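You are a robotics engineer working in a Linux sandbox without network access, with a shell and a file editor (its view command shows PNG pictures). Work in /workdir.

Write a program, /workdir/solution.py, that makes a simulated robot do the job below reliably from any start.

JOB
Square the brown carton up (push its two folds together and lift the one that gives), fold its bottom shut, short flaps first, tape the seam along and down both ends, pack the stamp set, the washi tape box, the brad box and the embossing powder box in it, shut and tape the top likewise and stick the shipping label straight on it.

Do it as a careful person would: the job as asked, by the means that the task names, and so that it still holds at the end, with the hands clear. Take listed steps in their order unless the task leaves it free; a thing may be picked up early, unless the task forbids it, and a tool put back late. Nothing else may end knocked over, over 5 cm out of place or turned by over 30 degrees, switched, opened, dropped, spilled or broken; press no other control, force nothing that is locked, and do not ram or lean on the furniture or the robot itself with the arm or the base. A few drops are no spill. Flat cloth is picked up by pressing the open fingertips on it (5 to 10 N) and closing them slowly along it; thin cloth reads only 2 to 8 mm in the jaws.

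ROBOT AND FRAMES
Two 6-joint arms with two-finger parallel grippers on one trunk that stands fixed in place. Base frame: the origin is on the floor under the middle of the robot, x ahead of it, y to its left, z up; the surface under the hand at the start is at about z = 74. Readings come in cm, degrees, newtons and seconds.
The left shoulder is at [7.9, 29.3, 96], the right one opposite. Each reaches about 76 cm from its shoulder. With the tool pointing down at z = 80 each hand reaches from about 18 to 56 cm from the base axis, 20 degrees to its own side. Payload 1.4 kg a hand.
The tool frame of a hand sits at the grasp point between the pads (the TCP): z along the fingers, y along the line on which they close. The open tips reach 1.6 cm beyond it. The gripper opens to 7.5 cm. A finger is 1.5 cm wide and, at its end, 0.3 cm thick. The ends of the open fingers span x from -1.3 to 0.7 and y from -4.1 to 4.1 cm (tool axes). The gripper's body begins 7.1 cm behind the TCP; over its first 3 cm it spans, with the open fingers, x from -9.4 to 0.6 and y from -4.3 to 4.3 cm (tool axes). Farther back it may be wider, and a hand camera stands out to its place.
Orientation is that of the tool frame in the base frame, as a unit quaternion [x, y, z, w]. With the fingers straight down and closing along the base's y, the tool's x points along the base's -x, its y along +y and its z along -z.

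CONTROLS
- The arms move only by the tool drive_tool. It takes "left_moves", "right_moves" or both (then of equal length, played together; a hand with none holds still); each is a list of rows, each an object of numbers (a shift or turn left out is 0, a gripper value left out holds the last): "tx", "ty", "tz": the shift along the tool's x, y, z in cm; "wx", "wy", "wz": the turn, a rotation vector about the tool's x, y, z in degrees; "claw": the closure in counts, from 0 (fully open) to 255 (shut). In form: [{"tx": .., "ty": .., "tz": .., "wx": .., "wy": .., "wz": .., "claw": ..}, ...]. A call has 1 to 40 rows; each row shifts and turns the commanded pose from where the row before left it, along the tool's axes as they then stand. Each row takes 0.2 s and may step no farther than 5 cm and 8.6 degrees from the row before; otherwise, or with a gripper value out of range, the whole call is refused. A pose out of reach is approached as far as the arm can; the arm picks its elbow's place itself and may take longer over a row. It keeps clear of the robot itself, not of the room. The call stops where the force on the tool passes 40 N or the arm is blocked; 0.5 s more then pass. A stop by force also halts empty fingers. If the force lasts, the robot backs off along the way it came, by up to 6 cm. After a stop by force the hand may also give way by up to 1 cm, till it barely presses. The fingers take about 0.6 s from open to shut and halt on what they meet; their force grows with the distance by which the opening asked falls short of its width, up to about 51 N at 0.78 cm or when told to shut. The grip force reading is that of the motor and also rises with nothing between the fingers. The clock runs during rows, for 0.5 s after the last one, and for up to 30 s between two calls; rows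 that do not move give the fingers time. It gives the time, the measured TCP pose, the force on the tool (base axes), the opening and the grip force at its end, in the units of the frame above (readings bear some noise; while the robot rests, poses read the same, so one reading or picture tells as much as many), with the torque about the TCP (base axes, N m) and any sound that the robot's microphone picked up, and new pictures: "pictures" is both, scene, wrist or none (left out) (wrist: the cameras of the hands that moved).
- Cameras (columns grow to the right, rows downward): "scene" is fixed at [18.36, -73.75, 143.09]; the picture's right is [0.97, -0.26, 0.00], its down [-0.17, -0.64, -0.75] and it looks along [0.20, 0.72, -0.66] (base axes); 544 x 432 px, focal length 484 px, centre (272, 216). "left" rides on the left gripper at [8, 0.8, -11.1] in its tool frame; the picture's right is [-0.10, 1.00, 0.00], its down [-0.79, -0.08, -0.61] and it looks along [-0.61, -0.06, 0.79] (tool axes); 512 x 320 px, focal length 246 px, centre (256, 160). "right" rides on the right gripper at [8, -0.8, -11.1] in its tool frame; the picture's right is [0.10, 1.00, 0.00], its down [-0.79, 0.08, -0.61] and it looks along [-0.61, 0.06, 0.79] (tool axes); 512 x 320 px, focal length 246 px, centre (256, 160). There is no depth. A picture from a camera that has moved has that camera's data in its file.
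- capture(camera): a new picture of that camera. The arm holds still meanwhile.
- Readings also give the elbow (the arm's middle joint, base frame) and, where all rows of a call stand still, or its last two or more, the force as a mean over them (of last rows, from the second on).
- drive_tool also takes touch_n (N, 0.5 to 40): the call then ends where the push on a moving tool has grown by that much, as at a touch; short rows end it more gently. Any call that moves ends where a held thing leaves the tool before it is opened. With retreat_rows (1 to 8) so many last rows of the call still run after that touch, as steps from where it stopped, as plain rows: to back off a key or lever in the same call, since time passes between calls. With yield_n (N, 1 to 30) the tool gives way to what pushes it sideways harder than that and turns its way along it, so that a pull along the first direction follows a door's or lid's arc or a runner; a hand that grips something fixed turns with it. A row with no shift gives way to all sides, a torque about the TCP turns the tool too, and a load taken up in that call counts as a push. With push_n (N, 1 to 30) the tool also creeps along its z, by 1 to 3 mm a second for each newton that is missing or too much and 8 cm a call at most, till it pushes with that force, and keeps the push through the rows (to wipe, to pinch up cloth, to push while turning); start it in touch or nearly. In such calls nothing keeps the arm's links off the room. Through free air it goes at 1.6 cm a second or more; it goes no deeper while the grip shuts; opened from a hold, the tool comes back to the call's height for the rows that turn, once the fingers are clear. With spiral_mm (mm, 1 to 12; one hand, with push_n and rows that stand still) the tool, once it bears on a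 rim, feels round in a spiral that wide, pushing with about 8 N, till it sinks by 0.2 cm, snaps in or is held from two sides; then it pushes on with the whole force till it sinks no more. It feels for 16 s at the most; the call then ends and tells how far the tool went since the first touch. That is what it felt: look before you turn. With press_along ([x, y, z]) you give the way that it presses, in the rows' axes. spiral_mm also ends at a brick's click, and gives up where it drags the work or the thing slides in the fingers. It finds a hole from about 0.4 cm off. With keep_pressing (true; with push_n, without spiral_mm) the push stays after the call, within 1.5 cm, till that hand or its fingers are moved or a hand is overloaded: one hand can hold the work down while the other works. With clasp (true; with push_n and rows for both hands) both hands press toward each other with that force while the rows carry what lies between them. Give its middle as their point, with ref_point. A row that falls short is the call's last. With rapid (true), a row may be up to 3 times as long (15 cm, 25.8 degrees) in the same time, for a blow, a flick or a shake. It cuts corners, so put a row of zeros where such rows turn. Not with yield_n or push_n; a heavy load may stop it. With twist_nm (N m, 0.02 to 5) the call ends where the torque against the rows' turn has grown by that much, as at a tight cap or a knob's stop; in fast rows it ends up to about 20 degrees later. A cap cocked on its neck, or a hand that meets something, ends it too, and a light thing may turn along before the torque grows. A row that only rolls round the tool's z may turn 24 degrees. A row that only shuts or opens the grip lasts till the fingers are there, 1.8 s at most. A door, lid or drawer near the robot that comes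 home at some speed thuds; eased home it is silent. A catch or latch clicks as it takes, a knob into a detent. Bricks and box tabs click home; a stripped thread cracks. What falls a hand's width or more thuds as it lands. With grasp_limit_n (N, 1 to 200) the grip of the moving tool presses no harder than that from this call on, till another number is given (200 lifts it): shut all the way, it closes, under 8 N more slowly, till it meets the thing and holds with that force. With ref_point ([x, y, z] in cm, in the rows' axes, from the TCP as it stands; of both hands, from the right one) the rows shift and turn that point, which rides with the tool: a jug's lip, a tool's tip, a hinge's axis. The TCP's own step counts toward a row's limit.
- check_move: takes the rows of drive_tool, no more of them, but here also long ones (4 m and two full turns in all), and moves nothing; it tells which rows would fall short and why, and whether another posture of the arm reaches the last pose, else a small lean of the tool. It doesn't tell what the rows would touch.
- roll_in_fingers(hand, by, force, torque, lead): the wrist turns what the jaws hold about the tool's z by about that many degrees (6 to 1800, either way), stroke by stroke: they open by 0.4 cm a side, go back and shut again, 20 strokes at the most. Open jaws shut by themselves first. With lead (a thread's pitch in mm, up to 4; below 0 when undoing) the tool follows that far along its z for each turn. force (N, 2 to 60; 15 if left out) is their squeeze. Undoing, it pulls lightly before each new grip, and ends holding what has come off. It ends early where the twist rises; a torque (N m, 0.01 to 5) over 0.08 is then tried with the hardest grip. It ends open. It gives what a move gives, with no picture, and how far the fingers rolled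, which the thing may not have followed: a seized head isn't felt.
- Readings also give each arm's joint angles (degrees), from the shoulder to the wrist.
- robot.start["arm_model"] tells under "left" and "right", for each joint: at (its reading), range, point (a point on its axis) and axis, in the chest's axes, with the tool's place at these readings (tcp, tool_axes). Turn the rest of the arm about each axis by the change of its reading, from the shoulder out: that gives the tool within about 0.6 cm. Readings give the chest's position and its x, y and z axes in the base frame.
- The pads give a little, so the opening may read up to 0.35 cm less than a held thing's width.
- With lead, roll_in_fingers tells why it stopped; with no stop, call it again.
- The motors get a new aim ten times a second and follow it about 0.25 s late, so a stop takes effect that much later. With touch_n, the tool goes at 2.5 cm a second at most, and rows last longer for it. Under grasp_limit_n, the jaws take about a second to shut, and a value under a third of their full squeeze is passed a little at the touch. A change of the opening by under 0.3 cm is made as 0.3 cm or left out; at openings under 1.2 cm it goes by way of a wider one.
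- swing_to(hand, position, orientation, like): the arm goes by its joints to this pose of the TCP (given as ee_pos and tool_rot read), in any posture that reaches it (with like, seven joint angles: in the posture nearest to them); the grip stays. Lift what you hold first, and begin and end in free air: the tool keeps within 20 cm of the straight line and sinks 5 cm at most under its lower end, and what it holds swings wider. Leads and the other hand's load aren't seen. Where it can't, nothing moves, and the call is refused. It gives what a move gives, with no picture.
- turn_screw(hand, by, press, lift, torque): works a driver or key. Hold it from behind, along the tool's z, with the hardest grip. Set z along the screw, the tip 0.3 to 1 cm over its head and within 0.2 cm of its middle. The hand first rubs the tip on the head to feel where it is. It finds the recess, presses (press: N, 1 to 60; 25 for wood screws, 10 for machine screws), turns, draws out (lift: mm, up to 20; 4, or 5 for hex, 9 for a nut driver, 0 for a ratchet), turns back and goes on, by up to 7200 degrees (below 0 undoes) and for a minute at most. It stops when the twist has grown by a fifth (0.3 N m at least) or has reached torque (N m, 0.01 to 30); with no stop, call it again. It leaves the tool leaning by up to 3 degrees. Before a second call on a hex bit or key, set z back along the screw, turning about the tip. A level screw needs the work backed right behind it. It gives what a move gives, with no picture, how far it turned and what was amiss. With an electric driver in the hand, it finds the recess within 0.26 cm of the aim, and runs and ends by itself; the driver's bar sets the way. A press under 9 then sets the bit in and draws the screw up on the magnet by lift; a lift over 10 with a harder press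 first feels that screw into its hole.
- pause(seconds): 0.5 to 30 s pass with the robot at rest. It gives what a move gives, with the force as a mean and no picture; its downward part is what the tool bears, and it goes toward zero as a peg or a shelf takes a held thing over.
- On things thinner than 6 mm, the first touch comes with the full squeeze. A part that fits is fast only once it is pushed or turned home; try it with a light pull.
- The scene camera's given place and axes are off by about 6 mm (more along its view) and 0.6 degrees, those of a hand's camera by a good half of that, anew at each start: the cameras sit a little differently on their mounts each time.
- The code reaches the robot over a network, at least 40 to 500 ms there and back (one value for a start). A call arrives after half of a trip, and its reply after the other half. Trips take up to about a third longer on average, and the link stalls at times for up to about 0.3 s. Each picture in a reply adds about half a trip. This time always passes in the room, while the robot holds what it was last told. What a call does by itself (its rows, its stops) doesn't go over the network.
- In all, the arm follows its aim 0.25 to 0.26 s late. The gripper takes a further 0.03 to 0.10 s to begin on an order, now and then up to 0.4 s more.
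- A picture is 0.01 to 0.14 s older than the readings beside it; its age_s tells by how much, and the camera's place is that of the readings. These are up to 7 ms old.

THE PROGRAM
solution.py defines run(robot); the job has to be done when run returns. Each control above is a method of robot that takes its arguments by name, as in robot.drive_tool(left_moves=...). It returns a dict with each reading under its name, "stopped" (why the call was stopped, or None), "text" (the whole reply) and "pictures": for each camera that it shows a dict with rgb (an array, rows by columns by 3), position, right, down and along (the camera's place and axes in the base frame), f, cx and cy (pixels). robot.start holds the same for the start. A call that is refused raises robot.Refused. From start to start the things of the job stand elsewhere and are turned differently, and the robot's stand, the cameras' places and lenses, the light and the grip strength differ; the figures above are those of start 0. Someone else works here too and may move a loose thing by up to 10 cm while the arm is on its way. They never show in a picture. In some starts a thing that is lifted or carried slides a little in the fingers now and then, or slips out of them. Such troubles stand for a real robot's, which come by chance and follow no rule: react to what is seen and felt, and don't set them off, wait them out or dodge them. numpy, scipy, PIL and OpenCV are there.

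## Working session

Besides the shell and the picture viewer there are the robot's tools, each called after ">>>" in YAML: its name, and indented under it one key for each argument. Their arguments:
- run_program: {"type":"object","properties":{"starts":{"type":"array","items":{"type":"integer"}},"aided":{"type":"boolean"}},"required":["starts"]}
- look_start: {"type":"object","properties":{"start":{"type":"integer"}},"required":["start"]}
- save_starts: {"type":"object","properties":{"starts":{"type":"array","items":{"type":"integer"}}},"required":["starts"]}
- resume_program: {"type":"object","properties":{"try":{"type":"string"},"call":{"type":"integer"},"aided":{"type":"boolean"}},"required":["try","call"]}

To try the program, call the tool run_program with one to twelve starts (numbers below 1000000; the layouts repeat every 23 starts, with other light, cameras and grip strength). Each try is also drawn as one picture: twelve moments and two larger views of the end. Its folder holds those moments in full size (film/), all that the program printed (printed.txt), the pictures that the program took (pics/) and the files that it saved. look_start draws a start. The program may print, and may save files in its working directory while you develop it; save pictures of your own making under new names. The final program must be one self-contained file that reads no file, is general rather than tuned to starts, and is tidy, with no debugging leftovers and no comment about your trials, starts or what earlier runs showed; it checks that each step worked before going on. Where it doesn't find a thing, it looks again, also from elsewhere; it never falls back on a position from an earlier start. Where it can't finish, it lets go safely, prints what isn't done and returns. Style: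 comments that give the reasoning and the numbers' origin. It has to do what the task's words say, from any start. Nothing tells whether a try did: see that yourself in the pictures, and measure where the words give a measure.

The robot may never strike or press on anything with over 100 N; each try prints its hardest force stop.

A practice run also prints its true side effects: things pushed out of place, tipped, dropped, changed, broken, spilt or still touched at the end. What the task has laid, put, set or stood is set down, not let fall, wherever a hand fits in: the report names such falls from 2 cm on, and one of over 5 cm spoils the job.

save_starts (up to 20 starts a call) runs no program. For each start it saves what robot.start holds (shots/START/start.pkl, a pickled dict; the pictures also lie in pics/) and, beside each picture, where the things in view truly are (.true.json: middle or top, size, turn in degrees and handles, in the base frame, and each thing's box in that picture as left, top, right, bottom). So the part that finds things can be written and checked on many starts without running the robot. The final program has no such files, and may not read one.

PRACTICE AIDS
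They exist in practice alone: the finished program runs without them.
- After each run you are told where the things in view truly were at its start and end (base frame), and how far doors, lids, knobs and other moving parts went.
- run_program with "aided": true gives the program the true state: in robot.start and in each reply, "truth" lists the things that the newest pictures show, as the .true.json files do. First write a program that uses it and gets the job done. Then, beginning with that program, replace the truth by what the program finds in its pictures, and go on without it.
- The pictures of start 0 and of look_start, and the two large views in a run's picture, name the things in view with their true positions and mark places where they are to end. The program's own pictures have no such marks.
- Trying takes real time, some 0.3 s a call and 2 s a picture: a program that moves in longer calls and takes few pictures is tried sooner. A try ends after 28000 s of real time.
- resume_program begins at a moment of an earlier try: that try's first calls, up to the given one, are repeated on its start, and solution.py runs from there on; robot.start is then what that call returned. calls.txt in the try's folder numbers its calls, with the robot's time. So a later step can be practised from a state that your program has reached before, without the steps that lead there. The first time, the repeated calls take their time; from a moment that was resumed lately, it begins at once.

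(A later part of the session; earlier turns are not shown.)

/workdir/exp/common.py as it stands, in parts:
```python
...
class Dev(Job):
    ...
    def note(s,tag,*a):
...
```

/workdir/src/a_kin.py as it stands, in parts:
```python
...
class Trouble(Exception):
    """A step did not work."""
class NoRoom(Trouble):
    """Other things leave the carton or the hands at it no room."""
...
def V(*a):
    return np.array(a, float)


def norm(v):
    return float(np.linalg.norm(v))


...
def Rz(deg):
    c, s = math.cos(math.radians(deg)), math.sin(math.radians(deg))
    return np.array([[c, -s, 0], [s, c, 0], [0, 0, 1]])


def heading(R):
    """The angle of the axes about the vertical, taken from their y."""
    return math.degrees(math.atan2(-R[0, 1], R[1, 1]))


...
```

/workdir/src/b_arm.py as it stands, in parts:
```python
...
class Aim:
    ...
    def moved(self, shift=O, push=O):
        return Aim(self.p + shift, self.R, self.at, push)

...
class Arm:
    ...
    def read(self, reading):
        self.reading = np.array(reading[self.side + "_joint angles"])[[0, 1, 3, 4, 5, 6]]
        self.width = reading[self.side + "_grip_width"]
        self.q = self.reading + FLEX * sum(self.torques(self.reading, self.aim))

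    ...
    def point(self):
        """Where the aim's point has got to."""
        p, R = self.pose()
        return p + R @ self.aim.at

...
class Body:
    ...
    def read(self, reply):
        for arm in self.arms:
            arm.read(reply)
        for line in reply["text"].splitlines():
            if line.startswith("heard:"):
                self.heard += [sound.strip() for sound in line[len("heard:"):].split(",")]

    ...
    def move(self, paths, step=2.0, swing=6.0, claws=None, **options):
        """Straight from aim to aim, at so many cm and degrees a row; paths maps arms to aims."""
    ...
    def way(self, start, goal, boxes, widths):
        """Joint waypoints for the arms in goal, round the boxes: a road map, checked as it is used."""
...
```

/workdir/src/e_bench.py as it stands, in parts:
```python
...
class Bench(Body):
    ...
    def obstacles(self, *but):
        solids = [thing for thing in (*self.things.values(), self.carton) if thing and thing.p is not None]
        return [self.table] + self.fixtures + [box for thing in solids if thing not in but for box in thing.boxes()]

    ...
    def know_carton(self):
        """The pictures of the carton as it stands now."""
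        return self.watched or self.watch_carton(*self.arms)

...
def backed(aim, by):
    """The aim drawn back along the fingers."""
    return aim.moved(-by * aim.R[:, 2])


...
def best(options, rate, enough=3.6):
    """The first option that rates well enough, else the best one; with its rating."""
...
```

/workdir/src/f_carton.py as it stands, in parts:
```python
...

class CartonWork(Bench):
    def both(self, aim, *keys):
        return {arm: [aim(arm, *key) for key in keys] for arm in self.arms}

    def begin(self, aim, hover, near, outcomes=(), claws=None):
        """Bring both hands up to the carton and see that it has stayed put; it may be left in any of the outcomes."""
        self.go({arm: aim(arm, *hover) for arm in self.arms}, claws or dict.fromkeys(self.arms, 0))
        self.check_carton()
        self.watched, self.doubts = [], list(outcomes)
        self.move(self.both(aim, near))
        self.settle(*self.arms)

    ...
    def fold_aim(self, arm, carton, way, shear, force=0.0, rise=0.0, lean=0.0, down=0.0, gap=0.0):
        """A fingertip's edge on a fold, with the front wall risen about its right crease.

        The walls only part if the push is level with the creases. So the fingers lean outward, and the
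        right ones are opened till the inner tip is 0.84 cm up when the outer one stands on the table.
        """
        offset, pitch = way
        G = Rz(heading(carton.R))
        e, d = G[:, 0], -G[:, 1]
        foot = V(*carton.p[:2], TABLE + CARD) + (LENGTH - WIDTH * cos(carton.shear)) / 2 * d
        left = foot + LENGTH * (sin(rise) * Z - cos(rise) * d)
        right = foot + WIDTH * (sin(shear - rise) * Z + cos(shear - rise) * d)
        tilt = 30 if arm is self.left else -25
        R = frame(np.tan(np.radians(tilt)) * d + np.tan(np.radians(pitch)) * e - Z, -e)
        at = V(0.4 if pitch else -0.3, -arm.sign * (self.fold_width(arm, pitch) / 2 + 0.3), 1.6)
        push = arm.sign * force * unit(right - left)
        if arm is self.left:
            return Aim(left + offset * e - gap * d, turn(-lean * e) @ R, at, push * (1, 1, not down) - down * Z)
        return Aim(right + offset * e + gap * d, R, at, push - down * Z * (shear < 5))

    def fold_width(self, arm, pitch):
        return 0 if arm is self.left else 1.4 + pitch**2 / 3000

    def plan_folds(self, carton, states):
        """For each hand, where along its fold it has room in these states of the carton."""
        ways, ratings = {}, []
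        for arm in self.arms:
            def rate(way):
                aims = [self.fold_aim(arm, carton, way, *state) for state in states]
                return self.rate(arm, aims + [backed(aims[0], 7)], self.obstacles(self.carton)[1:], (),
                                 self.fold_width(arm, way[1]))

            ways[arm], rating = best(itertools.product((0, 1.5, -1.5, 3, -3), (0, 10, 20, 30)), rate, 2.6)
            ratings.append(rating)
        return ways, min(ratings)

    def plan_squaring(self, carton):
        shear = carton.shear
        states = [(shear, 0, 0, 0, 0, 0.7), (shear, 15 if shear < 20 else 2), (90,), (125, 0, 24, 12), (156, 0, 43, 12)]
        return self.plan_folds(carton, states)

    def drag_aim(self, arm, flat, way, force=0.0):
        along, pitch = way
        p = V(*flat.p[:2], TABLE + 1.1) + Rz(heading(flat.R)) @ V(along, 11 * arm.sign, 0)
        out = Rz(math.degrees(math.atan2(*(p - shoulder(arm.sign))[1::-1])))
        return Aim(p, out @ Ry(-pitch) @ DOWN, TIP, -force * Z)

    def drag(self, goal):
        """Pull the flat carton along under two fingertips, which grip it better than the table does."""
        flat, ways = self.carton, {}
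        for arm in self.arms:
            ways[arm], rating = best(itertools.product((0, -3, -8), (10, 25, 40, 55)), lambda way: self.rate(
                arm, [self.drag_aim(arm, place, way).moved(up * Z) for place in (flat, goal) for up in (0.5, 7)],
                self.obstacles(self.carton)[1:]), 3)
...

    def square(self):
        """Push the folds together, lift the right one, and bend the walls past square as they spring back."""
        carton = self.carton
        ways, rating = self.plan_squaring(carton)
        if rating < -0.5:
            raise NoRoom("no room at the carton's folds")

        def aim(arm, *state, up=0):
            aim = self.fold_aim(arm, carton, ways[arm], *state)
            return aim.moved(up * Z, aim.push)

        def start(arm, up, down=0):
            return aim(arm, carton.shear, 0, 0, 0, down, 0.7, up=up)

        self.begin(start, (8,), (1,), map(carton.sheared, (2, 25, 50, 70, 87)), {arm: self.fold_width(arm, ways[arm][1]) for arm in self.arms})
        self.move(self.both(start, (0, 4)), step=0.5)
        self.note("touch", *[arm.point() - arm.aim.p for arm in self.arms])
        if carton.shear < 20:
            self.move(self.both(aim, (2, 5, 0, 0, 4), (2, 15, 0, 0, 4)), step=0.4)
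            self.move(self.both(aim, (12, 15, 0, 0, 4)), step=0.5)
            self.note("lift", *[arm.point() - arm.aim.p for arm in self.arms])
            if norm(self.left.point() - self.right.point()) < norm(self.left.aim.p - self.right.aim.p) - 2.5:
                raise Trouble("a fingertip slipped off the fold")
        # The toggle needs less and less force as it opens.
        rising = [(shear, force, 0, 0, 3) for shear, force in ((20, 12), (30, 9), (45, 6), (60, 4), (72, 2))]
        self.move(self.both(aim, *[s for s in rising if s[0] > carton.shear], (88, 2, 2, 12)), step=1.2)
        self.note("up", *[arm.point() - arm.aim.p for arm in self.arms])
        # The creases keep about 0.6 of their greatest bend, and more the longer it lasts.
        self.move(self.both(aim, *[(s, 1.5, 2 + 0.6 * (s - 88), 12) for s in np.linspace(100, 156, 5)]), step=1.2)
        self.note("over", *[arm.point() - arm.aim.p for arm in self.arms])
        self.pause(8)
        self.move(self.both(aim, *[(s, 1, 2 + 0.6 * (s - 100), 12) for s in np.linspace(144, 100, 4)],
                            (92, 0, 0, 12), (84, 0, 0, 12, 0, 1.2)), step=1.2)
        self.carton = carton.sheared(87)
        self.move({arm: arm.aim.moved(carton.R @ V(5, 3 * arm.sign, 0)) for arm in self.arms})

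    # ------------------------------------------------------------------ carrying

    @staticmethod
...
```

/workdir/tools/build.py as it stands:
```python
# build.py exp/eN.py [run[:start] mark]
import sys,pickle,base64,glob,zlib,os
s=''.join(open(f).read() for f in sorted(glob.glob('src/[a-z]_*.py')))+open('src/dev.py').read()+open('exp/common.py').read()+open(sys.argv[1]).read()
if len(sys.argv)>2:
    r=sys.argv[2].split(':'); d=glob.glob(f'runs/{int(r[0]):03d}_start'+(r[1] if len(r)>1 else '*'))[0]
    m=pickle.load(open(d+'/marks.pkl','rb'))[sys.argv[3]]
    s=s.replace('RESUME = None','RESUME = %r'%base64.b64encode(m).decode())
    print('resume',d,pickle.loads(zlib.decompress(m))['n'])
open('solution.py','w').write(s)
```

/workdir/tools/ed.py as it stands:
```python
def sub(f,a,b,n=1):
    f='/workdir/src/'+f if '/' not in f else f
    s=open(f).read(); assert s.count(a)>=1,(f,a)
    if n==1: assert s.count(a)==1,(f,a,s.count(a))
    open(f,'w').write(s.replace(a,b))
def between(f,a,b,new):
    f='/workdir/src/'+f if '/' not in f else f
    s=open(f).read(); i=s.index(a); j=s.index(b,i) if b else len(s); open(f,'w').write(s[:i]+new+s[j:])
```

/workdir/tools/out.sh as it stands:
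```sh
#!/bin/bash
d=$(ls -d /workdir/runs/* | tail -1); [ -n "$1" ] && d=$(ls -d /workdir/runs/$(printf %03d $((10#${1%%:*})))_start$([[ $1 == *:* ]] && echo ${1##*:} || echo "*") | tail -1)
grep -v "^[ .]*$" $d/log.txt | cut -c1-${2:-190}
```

View /workdir/v/a.png

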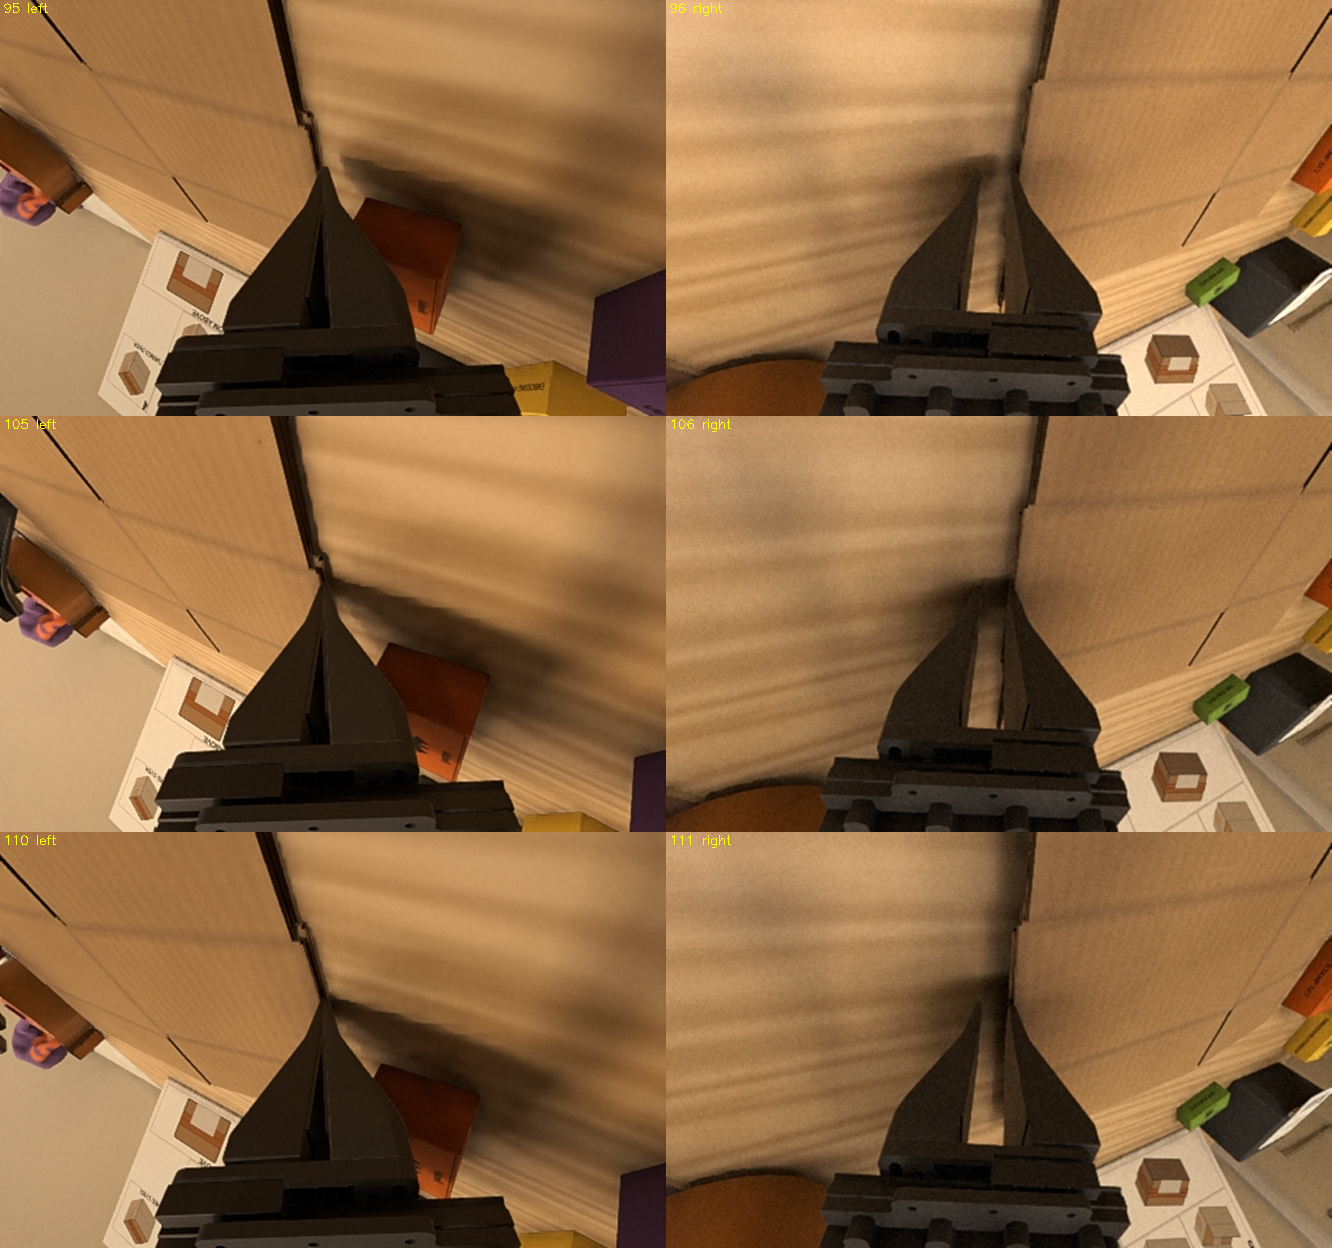

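```bash
cd /workdir && cp -r src bak/src_089 && python - <<'E'
exec(open('tools/ed.py').read())
f='src/f_carton.py'
between(f,'    def plan_folds(self, carton, states):','    def drag_aim(self','''    def plan_squaring(self, carton):
        """Where along the folds both hands have room, and how far each must pitch. Pushes out of line would spin it."""
        shear, boxes = carton.shear, self.obstacles(self.carton)[1:]
        states = [(shear, 0, 0, 0, 0, 0.7), (shear, 20 if shear < 20 else 2), (90,), (125, 0, 24, 12), (156, 0, 43, 12)]

        def rate(arm, way):
            aims = [self.fold_aim(arm, carton, way, *state) for state in states]
            return self.rate(arm, aims + [backed(aims[0], 7)], boxes, (), way[2])

        def plan(offset):
            found = {arm: best([(offset, pitch, (arm is self.right) * (1.4 + pitch**2 / 3000)) for pitch in (0, 10, 20, 30)],
                               functools.partial(rate, arm), 2.6) for arm in self.arms}
            return {arm: way for arm, (way, _) in found.items()}, min(rating for _, rating in found.values())

        return best(map(plan, (0, 1.5, -1.5, 3, -3)), lambda plan: plan[1], 2.6)[0]

''')
between(f,'    def fold_width(self','    def plan_squaring(self','')
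sub(f,'        offset, pitch = way\n        G = Rz(heading(carton.R))','        offset, pitch, width = way\n        G = Rz(heading(carton.R))')
sub(f,'(self.fold_width(arm, pitch) / 2 + 0.3)','(width / 2 + 0.3)')
between(f,'    def square(self):','        self.note("up"','''    def square(self):
        """Push the folds together, lift the right one, and bend the walls past square as they spring back."""
        carton, found = self.carton, dict.fromkeys(self.arms, O)
        ways, rating = self.plan_squaring(carton)
        if rating < -0.5:
            raise NoRoom("no room at the carton's folds")
        # 2 mm off the crease's height halves the opening moment, so further tries feel a little above and below.
        force, wider = ((20, 0), (24, -0.3), (24, 0.3))[self.squarings % 3]
        ways[self.right] += V(0, 0, wider)
        self.squarings += carton.shear < 20

        def aim(arm, *state, up=0):
            aim = self.fold_aim(arm, carton, ways[arm], *state)
            return aim.moved(found[arm] + up * Z, aim.push)

        def start(arm, up, down=0):
            return aim(arm, carton.shear, 0, 0, 0, down, 0.7, up=up)

        self.begin(start, (8,), (1,), map(carton.sheared, (2, 25, 50, 70, 87)), {arm: ways[arm][2] for arm in self.arms})
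        self.move(self.both(start, (0, 4)), step=0.5)
        self.note("touch", *[arm.point() - arm.aim.p for arm in self.arms])
        if carton.shear < 20:
            # Sliding in lifts the soft fingers, so they are eased off and seated on the table again.
            self.move(self.both(aim, (2, 7, 0, 0, 4)), step=0.3)
            along = Rz(heading(carton.R))[:, 1]
            found = {arm: (arm.point() - arm.aim.p) @ along * along for arm in self.arms}
            self.move(self.both(aim, (2, 1, 0, 0, 7)))
            self.note("touch", *[arm.point() - arm.aim.p for arm in self.arms], *found.values())
            self.move(self.both(aim, (2, force, 0, 0, 7)))
            self.note("touch", *[arm.point() - arm.aim.p for arm in self.arms])
            self.move(self.both(aim, (12, force, 0, 0, 7)), step=0.4)
            self.note("lift", *[arm.point() - arm.aim.p for arm in self.arms])
            if norm(self.left.point() - self.right.point()) < norm(self.left.aim.p - self.right.aim.p) - 2.5:
                raise Trouble("a fingertip slipped off the fold")
        # The toggle needs less and less force as it opens.
        rising = [(shear, force, 0, 0, 3) for shear, force in ((20, 14), (30, 9), (45, 6), (60, 4), (72, 2))]
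        self.move(self.both(aim, *[s for s in rising if s[0] > carton.shear], (88, 2, 2, 12)), step=1.2)
''')
sub(f,'class CartonWork(Bench):\n','class CartonWork(Bench):\n    squarings = 0\n\n')
E
grep -n "fold_width\|plan_folds" src/*.py tools/*.py; diff <(grep -n TAIL bak/src_085/g_tape.py) <(grep -n TAIL src/g_tape.py) | head -30
cat > exp/e1.py <<'E'
FILM=True; QUIET=()
def main(b):
    b.square(); b.know_carton()
E
python tools/build.py exp/e1.py 88:5 dragged; tools/out.sh 87:13 200 | sed -n '/MARK shut1/,$p' | head -30
```

```text
3,9c3,9
< 181:        keys = [(-WALL - 2.5, -TAIL, NEAR_LEAN), (-WALL, -TAIL, NEAR_LEAN, STICK), *top, (WALL, -TAIL, FAR_LEAN, -STICK), *CUT[1:]]
< 219:        wall = self.roll((-WALL, -TAIL, NEAR_LEAN), (-WALL, -TAIL, NEAR_LEAN, 4))[0]
< 223:            self.roll((wall, -TAIL, NEAR_LEAN, force))
< 228:        self.roll((wall, -OWN_TAIL, NEAR_LEAN, force, -1))
< 253:        self.roll((wall, z, FAR_LEAN, -STICK, 1), (wall, -OWN_TAIL, FAR_LEAN, -STICK, 1), step=0.3)
< 256:        self.roll((wall, -TAIL, FAR_LEAN, -STICK, 1), step=0.3)
< 285:        self.move({right: [self.gun_aim(carton, -WALL - gap, -TAIL, NEAR_LEAN) for gap in (4, 2.5)]})
---
> 182:        keys = [(-WALL - 2.5, -TAIL, NEAR_LEAN), (-WALL, -TAIL, NEAR_LEAN, STICK), *top, (WALL, -TAIL, FAR_LEAN, -STICK), *CUT[1:]]
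> 220:        wall = self.roll((-WALL, -TAIL, NEAR_LEAN), (-WALL, -TAIL, NEAR_LEAN, 4))[0]
> 224:            self.roll((wall, -TAIL, NEAR_LEAN, force))
> 229:        self.roll((wall, -OWN_TAIL, NEAR_LEAN, force, -1))
> 254:        self.roll((wall, z, FAR_LEAN, -STICK, 1), (wall, -OWN_TAIL, FAR_LEAN, -STICK, 1), step=0.3)
> 257:        self.roll((wall, -TAIL, FAR_LEAN, -STICK, 1), step=0.3)
> 286:        self.move({right: [self.gun_aim(carton, -WALL - gap, -TAIL, NEAR_LEAN) for gap in (4, 2.5)]})
resume runs/088_start5 88
   real 185 s cpu 58 MARK shut1 260 t 553.1
#260 bring -1.7 C(44.0,-18.0,35.0 s90) 2.1 
#270 clamp 21.1 ((38 15) (30 45)) [-0.1 0.2 -0.3] [0.0 -0.1 -0.3] 
#271 carried true(43.9,-17.8,86.8,34.6) s90 b:96/100/53/53 t:0/-0/0/1
#272 carried true(43.8,-17.8,85.9,34.2) s90 b:96/100/53/53 t:0/-0/0/1
#279 watch C(43.9,-18.2,34.1 s90) 0.4 [51.0 99.0 54.0 102.0] true(43.8,-17.9,85.9,34.0) s90 b:96/100/53/53 t:0/-0/0/1
#288 seize tape  2.2 [-0.1 -0.0 -0.1] 
#296 watch C(43.8,-18.0,34.3 s90) 0.4 [51.0 99.0 54.0 102.0] true(43.8,-17.9,85.9,34.0) s90 b:96/100/53/53 t:0/-0/0/1
#296 gun 3.1 2.1 3 lateral error 1.41
Trying again: the tape does not take
#325 watch C(44.3,-18.4,35.1 s90) 0.4 [54.0 99.0 54.0 102.0] true(44.2,-18.1,85.9,35.2) s89 b:96/100/53/54 t:0/-0/0/1
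#333 seize tape  2.2 [0.0 -0.1 -0.1] 
#341 watch C(44.4,-18.2,35.0 s90) 0.34 [54.0 99.0 54.0 102.0] true(44.2,-18.1,85.9,35.2) s89 b:96/100/53/54 t:0/-0/0/1
#341 gun -0.38 1.9 3 lateral error -0.16
Trying again: the tape does not take
#369 watch C(44.7,-19.1,35.9 s90) 0.46 [54.0 99.0 54.0 102.0] true(44.6,-18.8,85.9,36.0) s89 b:96/100/53/54 t:0/-0/0/1
#380 seize tape  2.2 [-0.1 -0.2 0.0] 
#388 watch C(44.6,-18.9,35.6 s90) 0.33 [54.0 99.0 54.0 102.0] true(44.6,-18.8,85.9,36.0) s89 b:96/100/53/54 t:0/-0/0/1
#388 gun -0.25 2.0 3 lateral error -0.25
Trying again: the tape does not take
#417 watch C(44.6,-19.0,36.2 s90) 0.45 [54.0 99.0 54.0 102.0] true(44.7,-18.9,85.9,36.2) s89 b:96/100/53/54 t:0/-0/0/1
#426 seize tape  2.2 [0.2 0.1 0.0] 
#434 watch C(45.0,-19.0,36.3 s90) 0.35 [54.0 99.0 54.0 102.0] true(44.7,-18.9,85.9,36.2) s89 b:96/100/53/54 t:0/-0/0/1
#434 gun 0.38 1.9 3 lateral error 0.11
 ~~~~^^^
  File "solution.py", line 2559, in main
    steps(b)
    ~~~~~^^^
  File "solution.py", line 2555, in steps
    t=time.time(); c=time.process_time(); b.retry(step,TIMES); b.done+=1; print('   real %.0f s cpu %.0f'%(time.time()-t,time.process_time()-c),end=' '); b.robot.mark(name,b)
```

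>>> resume_program:
  try: "088_start5"
  call: 88
  aided: true

```text
start 5: the program ran to its end; ended at 184 s after 11 calls; force stops 1, the hardest at 40 N; side effects: tape gun was pushed out of place; picture: runs/090_start5/film.png
truly, at the start (base frame, cm): brown carton middle [42.5, -20.8, 74.2], turned -90.0 degrees; stamp set middle [40.9, -5.5, 75.5], turned 5.0 degrees; brown carton inside top [38.3, -20.8, 81.3], turned -90.0 degrees; washi tape box middle [37.2, 6.5, 75.9], turned 82.0 degrees; brad box middle [60.1, -11.7, 75.2], turned 122.0 degrees; embossing powder box middle [51.8, 6.2, 75.7], turned 171.0 degrees; shipping label middle [61.0, 1.2, 81.5], turned -90.0 degrees; brown carton back bottom flap middle [34.1, -34.7, 75.1], turned to 0.0 degrees (shut 90.0, open 0.0); brown carton back wall middle [42.5, -34.7, 75.1], turned to 178.0 degrees (shut 90.0, open 0.0); brown carton front bottom flap middle [34.1, -20.8, 74.2], turned to 0.0 degrees (shut 90.0, open 0.0); brown carton left bottom flap middle [34.5, -17.7, 74.8], turned to 0.0 degrees (shut 90.0, open 0.0); brown carton left wall middle [42.5, -17.7, 74.8], turned to 2.0 degrees (shut 90.0, open 0.0); brown carton back top flap middle [50.9, -34.7, 75.1], turned to 0.0 degrees (shut 90.0, open 0.0); brown carton front top flap middle [50.9, -20.8, 74.2], turned to 0.0 degrees (shut 90.0, open 0.0); brown carton left top flap middle [50.5, -17.7, 74.8], turned to 0.0 degrees (shut 90.0, open 0.0); red tape gun middle [47.4, -56.9, 76.9], turned 10.0 degrees
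truly, at the end (base frame, cm): brown carton middle [38.0, -18.5, 74.2], turned -96.0 degrees; stamp set middle [40.9, -5.5, 75.5], turned 5.0 degrees; brown carton inside top [33.8, -18.1, 81.3], turned -96.0 degrees; washi tape box middle [37.2, 6.5, 75.9], turned 82.0 degrees; brad box middle [60.1, -11.7, 75.2], turned 122.0 degrees; embossing powder box middle [51.8, 6.2, 75.7], turned 171.0 degrees; shipping label middle [61.0, 1.2, 81.5], turned -90.0 degrees; brown carton left bottom flap middle [30.3, -14.7, 74.8], turned to 0.0 degrees (shut 90.0, open 0.0); brown carton left wall middle [38.3, -15.5, 74.8], turned to 2.0 degrees (shut 90.0, open 0.0); brown carton front bottom flap middle [29.6, -17.6, 74.2], turned to 0.1 degrees (shut 90.0, open 0.0); brown carton right wall middle [36.2, -35.4, 74.4], turned to 2.0 degrees (shut 90.0, open 0.0); brown carton right bottom flap middle [28.2, -34.6, 74.4], turned to 0.0 degrees (shut 90.0, open 0.0); brown carton back wall middle [36.5, -32.4, 75.1], turned to 178.0 degrees (shut 90.0, open 0.0); brown carton back bottom flap middle [28.1, -31.5, 75.1], turned to 0.0 degrees (shut 90.0, open 0.0); brown carton left top flap middle [46.2, -16.4, 74.8], turned to 0.0 degrees (shut 90.0, open 0.0); brown carton right top flap middle [44.1, -36.3, 74.4], turned to 0.0 degrees (shut 90.0, open 0.0)
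truly, parts that move: brown carton back bottom flap turns from 90 (shut) to 0 (open) degrees: 0 at the start, 0 to 0 on the way, 0 at the end; brown carton back wall turns from 90 (shut) to 0 (open) degrees: 178 at the start, 178 to 178 on the way, 178 at the end; brown carton front bottom flap turns from 90 (shut) to 0 (open) degrees: 0 at the start, 0 to 0.1 on the way, 0.1 at the end; brown carton left bottom flap turns from 90 (shut) to 0 (open) degrees: 0 at the start, 0 to 0 on the way, 0 at the end; brown carton left wall turns from 90 (shut) to 0 (open) degrees: 2 at the start, 2 to 2 on the way, 2 at the end; brown carton back top flap turns from 90 (shut) to 0 (open) degrees: 0 at the start, 0 to 0 on the way, 0 at the end; brown carton front top flap turns from 90 (shut) to 0 (open) degrees: 0 at the start, 0 to 0 on the way, 0 at the end; brown carton left top flap turns from 90 (shut) to 0 (open) degrees: 0 at the start, 0 to 0 on the way, 0 at the end
FAILED 2 t 40 N (the readings are from after the stop); the commanded pose is now the measured one
```

```bash
cd /workdir && tools/out.sh 90 260 | head -40
```

```text
#92 check C(38.1,-27.8,-1.2 s2) 0.3 1.0 
#95 touch [-0.3 0.4 -0.0] [0.3 -0.2 0.4] 
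   >>#96 ['stopped in row 5 (right hand): the force on the tool passed its limit at 40 N (the readings are from after the stop); the commanded pose is now the measured one']
    ~~~~~~~~^^
  File "solution.py", line 1445, in square
    self.move(self.both(aim, (2, 7, 0, 0, 4)), step=0.3)
    ~~~~~~~~~^^^^^^^^^^^^^^^^^^^^^^^^^^^^^^^^^^^^^^^^^^^
  File "solution.py", line 384, in move
    self.send(commands, claws, **options)
    ~~~~~~~~~^^^^^^^^^^^^^^^^^^^^^^^^^^^^
  File "solution.py", line 348, in send
    self.play(poses, claws, **options)
    ~~~~~~~~~^^^^^^^^^^^^^^^^^^^^^^^^^
  File "solution.py", line 368, in play
    raise Stopped(reply["stopped"] or "a pose is out of reach")
<run_path>.Stopped: stopped in row 5 (right hand): the force on the tool passed its limit at 40 N (the readings are from after the stop); the commanded pose is now the measured one
```

```bash
cd /workdir && python - <<'E'
exec(open('tools/ed.py').read())
f='src/f_carton.py'
between(f,'            # Sliding in lifts','            self.move(self.both(aim, (2, force, 0, 0, 7)))','''            # On the table the tips would slide by jerks, so they close in just over it and are then seated on it.
            found = {arm: (arm.point() - arm.aim.p) * Z for arm in self.arms}
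            self.move(self.both(start, (0,), (0.25,)))
            self.move({arm: [aim(arm, 2, push, up=0.2) for push in (0, 3)] for arm in self.arms}, step=0.3)
            along = Rz(heading(carton.R))[:, 1]
            self.note("touch", *[arm.point() - arm.aim.p for arm in self.arms], *found.values())
            found = {arm: found[arm] + (arm.point() - arm.aim.p) @ along * along for arm in self.arms}
            self.move(self.both(aim, (2, 2), (2, 2, 0, 0, 7)))
            self.note("touch", *[arm.point() - arm.aim.p for arm in self.arms], *found.values())
''')
E
cat > exp/e1.py <<'E'
FILM=True; QUIET=()
def main(b):
    b.squarings=0
    b.square(); b.know_carton()
E
python tools/build.py exp/e1.py 88:5 dragged
```

```text
resume runs/088_start5 88
```

>>> resume_program:
  try: "088_start5"
  call: 88
  aided: true

```text
start 5: the program ran to its end; ended at 192 s after 16 calls; force stops 0; side effects: tape gun was pushed out of place; picture: runs/091_start5/film.png
truly, at the start (base frame, cm): brown carton middle [42.5, -20.8, 74.2], turned -90.0 degrees; stamp set middle [40.9, -5.5, 75.5], turned 5.0 degrees; brown carton inside top [38.3, -20.8, 81.3], turned -90.0 degrees; washi tape box middle [37.2, 6.5, 75.9], turned 82.0 degrees; brad box middle [60.1, -11.7, 75.2], turned 122.0 degrees; embossing powder box middle [51.8, 6.2, 75.7], turned 171.0 degrees; shipping label middle [61.0, 1.2, 81.5], turned -90.0 degrees; brown carton back bottom flap middle [34.1, -34.7, 75.1], turned to 0.0 degrees (shut 90.0, open 0.0); brown carton back wall middle [42.5, -34.7, 75.1], turned to 178.0 degrees (shut 90.0, open 0.0); brown carton front bottom flap middle [34.1, -20.8, 74.2], turned to 0.0 degrees (shut 90.0, open 0.0); brown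 carton left bottom flap middle [34.5, -17.7, 74.8], turned to 0.0 degrees (shut 90.0, open 0.0); brown carton left wall middle [42.5, -17.7, 74.8], turned to 2.0 degrees (shut 90.0, open 0.0); brown carton back top flap middle [50.9, -34.7, 75.1], turned to 0.0 degrees (shut 90.0, open 0.0); brown carton front top flap middle [50.9, -20.8, 74.2], turned to 0.0 degrees (shut 90.0, open 0.0); brown carton left top flap middle [50.5, -17.7, 74.8], turned to 0.0 degrees (shut 90.0, open 0.0); red tape gun middle [47.4, -56.9, 76.9], turned 10.0 degrees
truly, at the end (base frame, cm): brown carton middle [39.3, -11.9, 74.2], turned -105.0 degrees; stamp set middle [43.0, -0.1, 75.5], turned -15.0 degrees; brown carton inside top [35.2, -10.8, 81.3], turned -105.0 degrees; washi tape box middle [37.2, 6.5, 75.9], turned 82.0 degrees; brad box middle [60.1, -11.7, 75.2], turned 122.0 degrees; embossing powder box middle [51.8, 6.2, 75.7], turned 171.0 degrees; shipping label middle [61.0, 1.2, 81.5], turned -90.0 degrees; brown carton back bottom flap middle [27.6, -23.3, 75.1], turned to 0.0 degrees (shut 90.0, open 0.0); brown carton back wall middle [35.7, -25.4, 75.1], turned to 178.0 degrees (shut 90.0, open 0.0); brown carton right wall middle [34.9, -28.4, 74.4], turned to 2.0 degrees (shut 90.0, open 0.0); brown carton right bottom flap middle [27.2, -26.3, 74.4], turned to 0.1 degrees (shut 90.0, open 0.0); brown carton front bottom flap middle [31.2, -9.8, 74.2], turned to 0.1 degrees (shut 90.0, open 0.0); brown carton back top flap middle [43.8, -27.6, 75.1], turned to 0.0 degrees (shut 90.0, open 0.0); brown carton left bottom flap middle [32.3, -7.0, 74.8], turned to 0.0 degrees (shut 90.0, open 0.0); brown carton left wall middle [40.0, -9.0, 74.8], turned to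 2.0 degrees (shut 90.0, open 0.0); brown carton front top flap middle [47.4, -14.0, 74.2], turned to 0.0 degrees (shut 90.0, open 0.0)
truly, parts that move: brown carton back bottom flap turns from 90 (shut) to 0 (open) degrees: 0 at the start, 0 to 0 on the way, 0 at the end; brown carton back wall turns from 90 (shut) to 0 (open) degrees: 178 at the start, 178 to 178 on the way, 178 at the end; brown carton front bottom flap turns from 90 (shut) to 0 (open) degrees: 0 at the start, 0 to 0.1 on the way, 0.1 at the end; brown carton left bottom flap turns from 90 (shut) to 0 (open) degrees: 0 at the start, 0 to 0 on the way, 0 at the end; brown carton left wall turns from 90 (shut) to 0 (open) degrees: 2 at the start, 2 to 2 on the way, 2 at the end; brown carton back top flap turns from 90 (shut) to 0 (open) degrees: 0 at the start, 0 to 0 on the way, 0 at the end; brown carton front top flap turns from 90 (shut) to 0 (open) degrees: 0 at the start, 0 to 0 on the way, 0 at the end; brown carton left top flap turns from 90 (shut) to 0 (open) degrees: 0 at the start, 0 to 0 on the way, 0 at the end
FAILED 2 ("a fingertip slipped off the fold")
<run_path>.Trouble: a fingertip slipped off the fold
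```

```bash
cd /workdir && tools/out.sh 91 260 | head -20
```

```text
#92 check C(38.1,-27.7,-1.5 s2) 0.29 0.99 
#94 touch [-0.3 0.5 0.0] [-0.0 -0.1 0.4] 
#96 touch [0.1 -1.8 1.6] [-0.8 1.7 0.1] [-0.0 0.0 0.0] [-0.0 -0.0 0.4] 
#97 touch [0.3 -1.4 1.3] [-0.6 1.0 0.1] [-0.0 -1.8 0.0] [0.0 1.7 0.4] 
#98 touch [-2.2 -8.9 6.9] [-2.7 9.4 2.4] 
#101 lift [-2.0 -9.1 7.2] [-2.6 9.8 3.9] true(37.5,-18.7,74.6,-14.7) s2 b:0/0/0/0 t:0/-0/0/0
Traceback (most recent call last):
  File "solution.py", line 2518, in run
    main(b)
    ~~~~^^^
  File "solution.py", line 2571, in main
    b.square(); b.know_carton()
    ~~~~~~~~^^
  File "solution.py", line 1458, in square
    raise Trouble("a fingertip slipped off the fold")
<run_path>.Trouble: a fingertip slipped off the fold
```

```bash
cd /workdir && python - <<'E'
exec(open('tools/ed.py').read())
f='src/f_carton.py'
between(f,'            # On the table the tips would slide','        # The toggle needs less','''            # On the table the tips would slide by jerks, so they close in just over it and are then seated on it.
            found = {arm: (arm.point() - arm.aim.p) * Z for arm in self.arms}
            self.move(self.both(start, (0,), (0.2,)))
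            self.move({arm: aim(arm, 2, 0, 0, 0, 0, -0.9, up=0.2) for arm in self.arms}, step=0.3)
            along = Rz(heading(carton.R))[:, 1]
            found = {arm: found[arm] + (arm.point() - aim(arm, 2).p) @ along * along for arm in self.arms}
            self.note("touch", *[arm.point() - arm.aim.p for arm in self.arms], *found.values())
            if (found[self.right] - found[self.left]) @ along > 1.3:
                raise Trouble("the fingertips did not meet the folds")
            for shear, push in ((2, 2), (2, force / 2), (2, force), (12, force)):
                self.move(self.both(aim, (shear, push, 0, 0, 7)), step=0.4)
                self.note("lift", *[arm.point() - arm.aim.p for arm in self.arms])
                if norm(self.left.point() - self.right.point()) < norm(self.left.aim.p - self.right.aim.p) - 1.5:
                    raise Trouble("a fingertip slipped off the fold")
''')
E
sed -i 's/FILM=True/FILM=False/' exp/e1.py
python tools/build.py exp/e1.py 88:5 dragged
```

```text
resume runs/088_start5 88
```

>>> resume_program:
  try: "088_start5"
  call: 88
  aided: false

```text
start 5: the program ran to its end; ended at 190 s after 14 calls; force stops 0; side effects: tape gun was pushed out of place; picture: runs/092_start5/film.png
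truly, at the start (base frame, cm): brown carton middle [42.5, -20.8, 74.2], turned -90.0 degrees; stamp set middle [40.9, -5.5, 75.5], turned 5.0 degrees; brown carton inside top [38.3, -20.8, 81.3], turned -90.0 degrees; washi tape box middle [37.2, 6.5, 75.9], turned 82.0 degrees; brad box middle [60.1, -11.7, 75.2], turned 122.0 degrees; embossing powder box middle [51.8, 6.2, 75.7], turned 171.0 degrees; shipping label middle [61.0, 1.2, 81.5], turned -90.0 degrees; brown carton back bottom flap middle [34.1, -34.7, 75.1], turned to 0.0 degrees (shut 90.0, open 0.0); brown carton back wall middle [42.5, -34.7, 75.1], turned to 178.0 degrees (shut 90.0, open 0.0); brown carton front bottom flap middle [34.1, -20.8, 74.2], turned to 0.0 degrees (shut 90.0, open 0.0); brown carton left bottom flap middle [34.5, -17.7, 74.8], turned to 0.0 degrees (shut 90.0, open 0.0); brown carton left wall middle [42.5, -17.7, 74.8], turned to 2.0 degrees (shut 90.0, open 0.0); brown carton back top flap middle [50.9, -34.7, 75.1], turned to 0.0 degrees (shut 90.0, open 0.0); brown carton front top flap middle [50.9, -20.8, 74.2], turned to 0.0 degrees (shut 90.0, open 0.0); brown carton left top flap middle [50.5, -17.7, 74.8], turned to 0.0 degrees (shut 90.0, open 0.0); red tape gun middle [47.4, -56.9, 76.9], turned 10.0 degrees
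truly, at the end (base frame, cm): brown carton middle [37.8, -13.4, 74.2], turned -101.0 degrees; stamp set middle [42.4, -1.6, 75.5], turned -11.0 degrees; brown carton inside top [33.7, -12.6, 81.3], turned -101.0 degrees; washi tape box middle [37.2, 6.5, 75.9], turned 82.0 degrees; brad box middle [60.1, -11.7, 75.2], turned 122.0 degrees; embossing powder box middle [51.8, 6.2, 75.7], turned 171.0 degrees; shipping label middle [61.0, 1.2, 81.5], turned -90.0 degrees; brown carton right wall middle [34.6, -30.1, 74.4], turned to 2.0 degrees (shut 90.0, open 0.0); brown carton right bottom flap middle [26.8, -28.6, 74.4], turned to 0.0 degrees (shut 90.0, open 0.0); brown carton back wall middle [35.2, -27.1, 75.1], turned to 178.0 degrees (shut 90.0, open 0.0); brown carton front bottom flap middle [29.6, -11.8, 74.2], turned to 0.1 degrees (shut 90.0, open 0.0); brown carton back bottom flap middle [27.0, -25.6, 75.1], turned to 0.0 degrees (shut 90.0, open 0.0); brown carton left bottom flap middle [30.5, -8.9, 74.8], turned to 0.0 degrees (shut 90.0, open 0.0); brown carton left wall middle [38.4, -10.4, 74.8], turned to 2.0 degrees (shut 90.0, open 0.0); brown carton back top flap middle [43.4, -28.7, 75.1], turned to 0.0 degrees (shut 90.0, open 0.0); brown carton front top flap middle [46.1, -15.0, 74.2], turned to 0.2 degrees (shut 90.0, open 0.0)
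truly, parts that move: brown carton back bottom flap turns from 90 (shut) to 0 (open) degrees: 0 at the start, 0 to 0 on the way, 0 at the end; brown carton back wall turns from 90 (shut) to 0 (open) degrees: 178 at the start, 178 to 178 on the way, 178 at the end; brown carton front bottom flap turns from 90 (shut) to 0 (open) degrees: 0 at the start, 0 to 0.1 on the way, 0.1 at the end; brown carton left bottom flap turns from 90 (shut) to 0 (open) degrees: 0 at the start, 0 to 0 on the way, 0 at the end; brown carton left wall turns from 90 (shut) to 0 (open) degrees: 2 at the start, 2 to 2 on the way, 2 at the end; brown carton back top flap turns from 90 (shut) to 0 (open) degrees: 0 at the start, 0 to 0 on the way, 0 at the end; brown carton front top flap turns from 90 (shut) to 0 (open) degrees: 0 at the start, 0 to 0.2 on the way, 0.2 at the end; brown carton left top flap turns from 90 (shut) to 0 (open) degrees: 0 at the start, 0 to 0 on the way, 0 at the end
FAILED 2 ("a fingertip slipped off the fold")
<run_path>.Trouble: a fingertip slipped off the fold
```

```bash
cd /workdir && tools/out.sh 92 200 | head -20
```

```text
#92 check C(38.0,-27.8,-1.7 s2) 0.29 1 
#94 touch [-0.4 0.5 -0.0] [-0.0 -0.2 0.4] 
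#96 touch [0.0 0.5 0.3] [-0.1 -0.7 -0.2] [-0.0 -0.4 -0.0] [0.0 0.2 0.4] 
#97 lift [0.1 -0.1 0.6] [-0.1 -0.1 -0.0] true(39.9,-27.8,74.6,14.8) s2 b:0/-0/0/0 t:0/-0/0/0
#98 lift [-0.1 0.0 0.4] [-0.1 -0.3 -0.1] true(39.9,-27.8,74.6,14.8) s2 b:0/-0/0/0 t:0/-0/0/0
#99 lift [-2.0 -8.8 6.8] [-2.8 9.8 2.5] true(39.9,-27.8,74.6,14.8) s2 b:0/-0/0/0 t:0/-0/0/0
Traceback (most recent call last):
  File "solution.py", line 2517, in run
    main(b)
    ~~~~^^^
  File "solution.py", line 2570, in main
    b.square(); b.know_carton()
    ~~~~~~~~^^
  File "solution.py", line 1457, in square
    raise Trouble("a fingertip slipped off the fold")
<run_path>.Trouble: a fingertip slipped off the fold
```

```bash
cd /workdir && python - <<'E'
exec(open('tools/ed.py').read())
f='src/f_carton.py'
between(f,'            # On the table the tips would slide','        # The toggle needs less','''            # The right fingers would slide by jerks, so they stand as a stop and the left ones bring the carton up.
            found = {arm: (arm.point() - arm.aim.p) * Z for arm in self.arms}
            self.move({self.left: aim(self.left, 2, 3, 0, 0, 4, -1.5), self.right: start(self.right, 0, 7)}, step=0.25)
            along = Rz(heading(carton.R))[:, 1]
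            found = {arm: found[arm] + (arm.point() - aim(arm, 2).p) @ along * along for arm in self.arms}
            self.note("touch", *[arm.point() - arm.aim.p for arm in self.arms], *found.values())
            for shear, pushes in ((2, (7, 2)), (2, (13, 10)), (2, (force, force)), (12, (force, force))):
                self.move({arm: aim(arm, shear, push, 0, 0, 7) for arm, push in zip(self.arms, pushes)}, step=0.4)
                self.note("lift", *[arm.point() - arm.aim.p for arm in self.arms])
                if self.left.point()[2] > self.left.aim.p[2] + 0.4 or norm(self.left.point() - self.right.point()) < 32.3:
                    raise Trouble("a fingertip is not on its fold")
''')
E
python tools/build.py exp/e1.py 88:5 dragged
```

```text
resume runs/088_start5 88
```

>>> resume_program:
  try: "088_start5"
  call: 88
  aided: true

```text
start 5: the program ran to its end; ended at 221 s after 22 calls; force stops 0; side effects: tape gun was pushed out of place; picture: runs/093_start5/film.png
truly, at the start (base frame, cm): brown carton middle [42.5, -20.8, 74.2], turned -90.0 degrees; stamp set middle [40.9, -5.5, 75.5], turned 5.0 degrees; brown carton inside top [38.3, -20.8, 81.3], turned -90.0 degrees; washi tape box middle [37.2, 6.5, 75.9], turned 82.0 degrees; brad box middle [60.1, -11.7, 75.2], turned 122.0 degrees; embossing powder box middle [51.8, 6.2, 75.7], turned 171.0 degrees; shipping label middle [61.0, 1.2, 81.5], turned -90.0 degrees; brown carton back bottom flap middle [34.1, -34.7, 75.1], turned to 0.0 degrees (shut 90.0, open 0.0); brown carton back wall middle [42.5, -34.7, 75.1], turned to 178.0 degrees (shut 90.0, open 0.0); brown carton front bottom flap middle [34.1, -20.8, 74.2], turned to 0.0 degrees (shut 90.0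, open 0.0); brown carton left bottom flap middle [34.5, -17.7, 74.8], turned to 0.0 degrees (shut 90.0, open 0.0); brown carton left wall middle [42.5, -17.7, 74.8], turned to 2.0 degrees (shut 90.0, open 0.0); brown carton back top flap middle [50.9, -34.7, 75.1], turned to 0.0 degrees (shut 90.0, open 0.0); brown carton front top flap middle [50.9, -20.8, 74.2], turned to 0.0 degrees (shut 90.0, open 0.0); brown carton left top flap middle [50.5, -17.7, 74.8], turned to 0.0 degrees (shut 90.0, open 0.0); red tape gun middle [47.4, -56.9, 76.9], turned 10.0 degrees
truly, at the end (base frame, cm): brown carton middle [36.9, -21.5, 74.2], turned -91.0 degrees; stamp set middle [41.0, -5.4, 75.5], turned 4.0 degrees; washi tape box middle [37.2, 6.5, 75.9], turned 82.0 degrees; brad box middle [60.1, -11.7, 75.2], turned 122.0 degrees; embossing powder box middle [51.8, 6.2, 75.7], turned 171.0 degrees; shipping label middle [61.0, 1.2, 81.5], turned -90.0 degrees; brown carton back bottom flap middle [28.5, -21.0, 88.5], turned to 0.0 degrees (shut 90.0, open 0.0); brown carton back wall middle [36.9, -21.2, 88.5], turned to 88.8 degrees (shut 90.0, open 0.0); brown carton right bottom flap middle [28.7, -31.4, 81.4], turned to 0.0 degrees (shut 90.0, open 0.0); brown carton right wall middle [36.7, -31.5, 81.4], turned to 91.2 degrees (shut 90.0, open 0.0); brown carton back top flap middle [45.3, -21.3, 88.5], turned to 0.0 degrees (shut 90.0, open 0.0); brown carton right top flap middle [44.7, -31.6, 81.4], turned to 0.0 degrees (shut 90.0, open 0.0); brown carton front bottom flap middle [28.5, -21.3, 74.2], turned to 0.1 degrees (shut 90.0, open 0.0); brown carton left bottom flap middle [29.0, -11.1, 81.4], turned to 1.4 degrees (shut 90.0, open 0.0); brown carton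 left wall middle [37.0, -11.1, 81.4], turned to 91.2 degrees (shut 90.0, open 0.0); brown carton left top flap middle [45.0, -11.3, 81.4], turned to 0.0 degrees (shut 90.0, open 0.0)
truly, parts that move: brown carton back bottom flap turns from 90 (shut) to 0 (open) degrees: 0 at the start, 0 to 0 on the way, 0 at the end; brown carton back wall turns from 90 (shut) to 0 (open) degrees: 178 at the start, 45 to 178 on the way, 88.8 at the end; brown carton front bottom flap turns from 90 (shut) to 0 (open) degrees: 0 at the start, 0 to 0.1 on the way, 0.1 at the end; brown carton left bottom flap turns from 90 (shut) to 0 (open) degrees: 0 at the start, 0 to 2.4 on the way, 1.4 at the end; brown carton left wall turns from 90 (shut) to 0 (open) degrees: 2 at the start, 2 to 135 on the way, 91.2 at the end; brown carton back top flap turns from 90 (shut) to 0 (open) degrees: 0 at the start, 0 to 0 on the way, 0 at the end; brown carton front top flap turns from 90 (shut) to 0 (open) degrees: 0 at the start, 0 to 0 on the way, 0 at the end; brown carton left top flap turns from 90 (shut) to 0 (open) degrees: 0 at the start, 0 to 0 on the way, 0 at the end
```

```bash
cd /workdir && tools/out.sh 93 200 | head -20
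```

```text
#92 check C(38.1,-27.8,-1.2 s2) 0.3 1 
#95 touch [-0.4 0.5 -0.1] [0.4 -0.4 0.4] 
#96 touch [-0.1 0.7 0.1] [0.3 -0.4 0.0] [-0.0 -0.8 -0.1] [-0.0 -1.1 0.4] 
#97 lift [-0.5 -0.5 0.1] [0.3 -0.0 0.1] true(36.9,-28.7,74.6,-0.0) s2 b:0/0/0/0 t:0/-0/0/0
#98 lift [-0.6 -0.5 -0.0] [0.4 -0.2 -0.0] true(36.9,-28.7,74.6,-0.0) s2 b:0/0/0/0 t:0/-0/0/0
#99 lift [-0.8 -0.2 -0.3] [0.4 -0.4 -0.2] true(36.9,-28.8,74.6,-0.0) s2 b:0/0/0/0 t:0/-0/0/0
#100 lift [-0.8 -0.3 -0.2] [0.2 -0.4 -0.4] true(36.7,-28.7,75.8,-0.6) s12 b:0/0/0/0 t:0/-0/0/0
#101 up [-0.4 0.4 -0.7] [-0.3 0.1 -0.1] true(36.8,-21.9,81.4,-0.8) s83 b:0/0/0/0 t:0/-0/0/0
#102 over [0.0 3.0 -3.1] [-0.2 -1.4 0.6] true(37.2,-21.0,86.6,-3.0) s135 b:2/0/0/0 t:0/-0/0/0
#110 watch C(37.5,-21.4,-1.0 s92) 0.4 [0.0 0.0 0.0 0.0] true(36.9,-21.3,81.4,-0.8) s91 b:1/0/0/0 t:0/0/0/0
```

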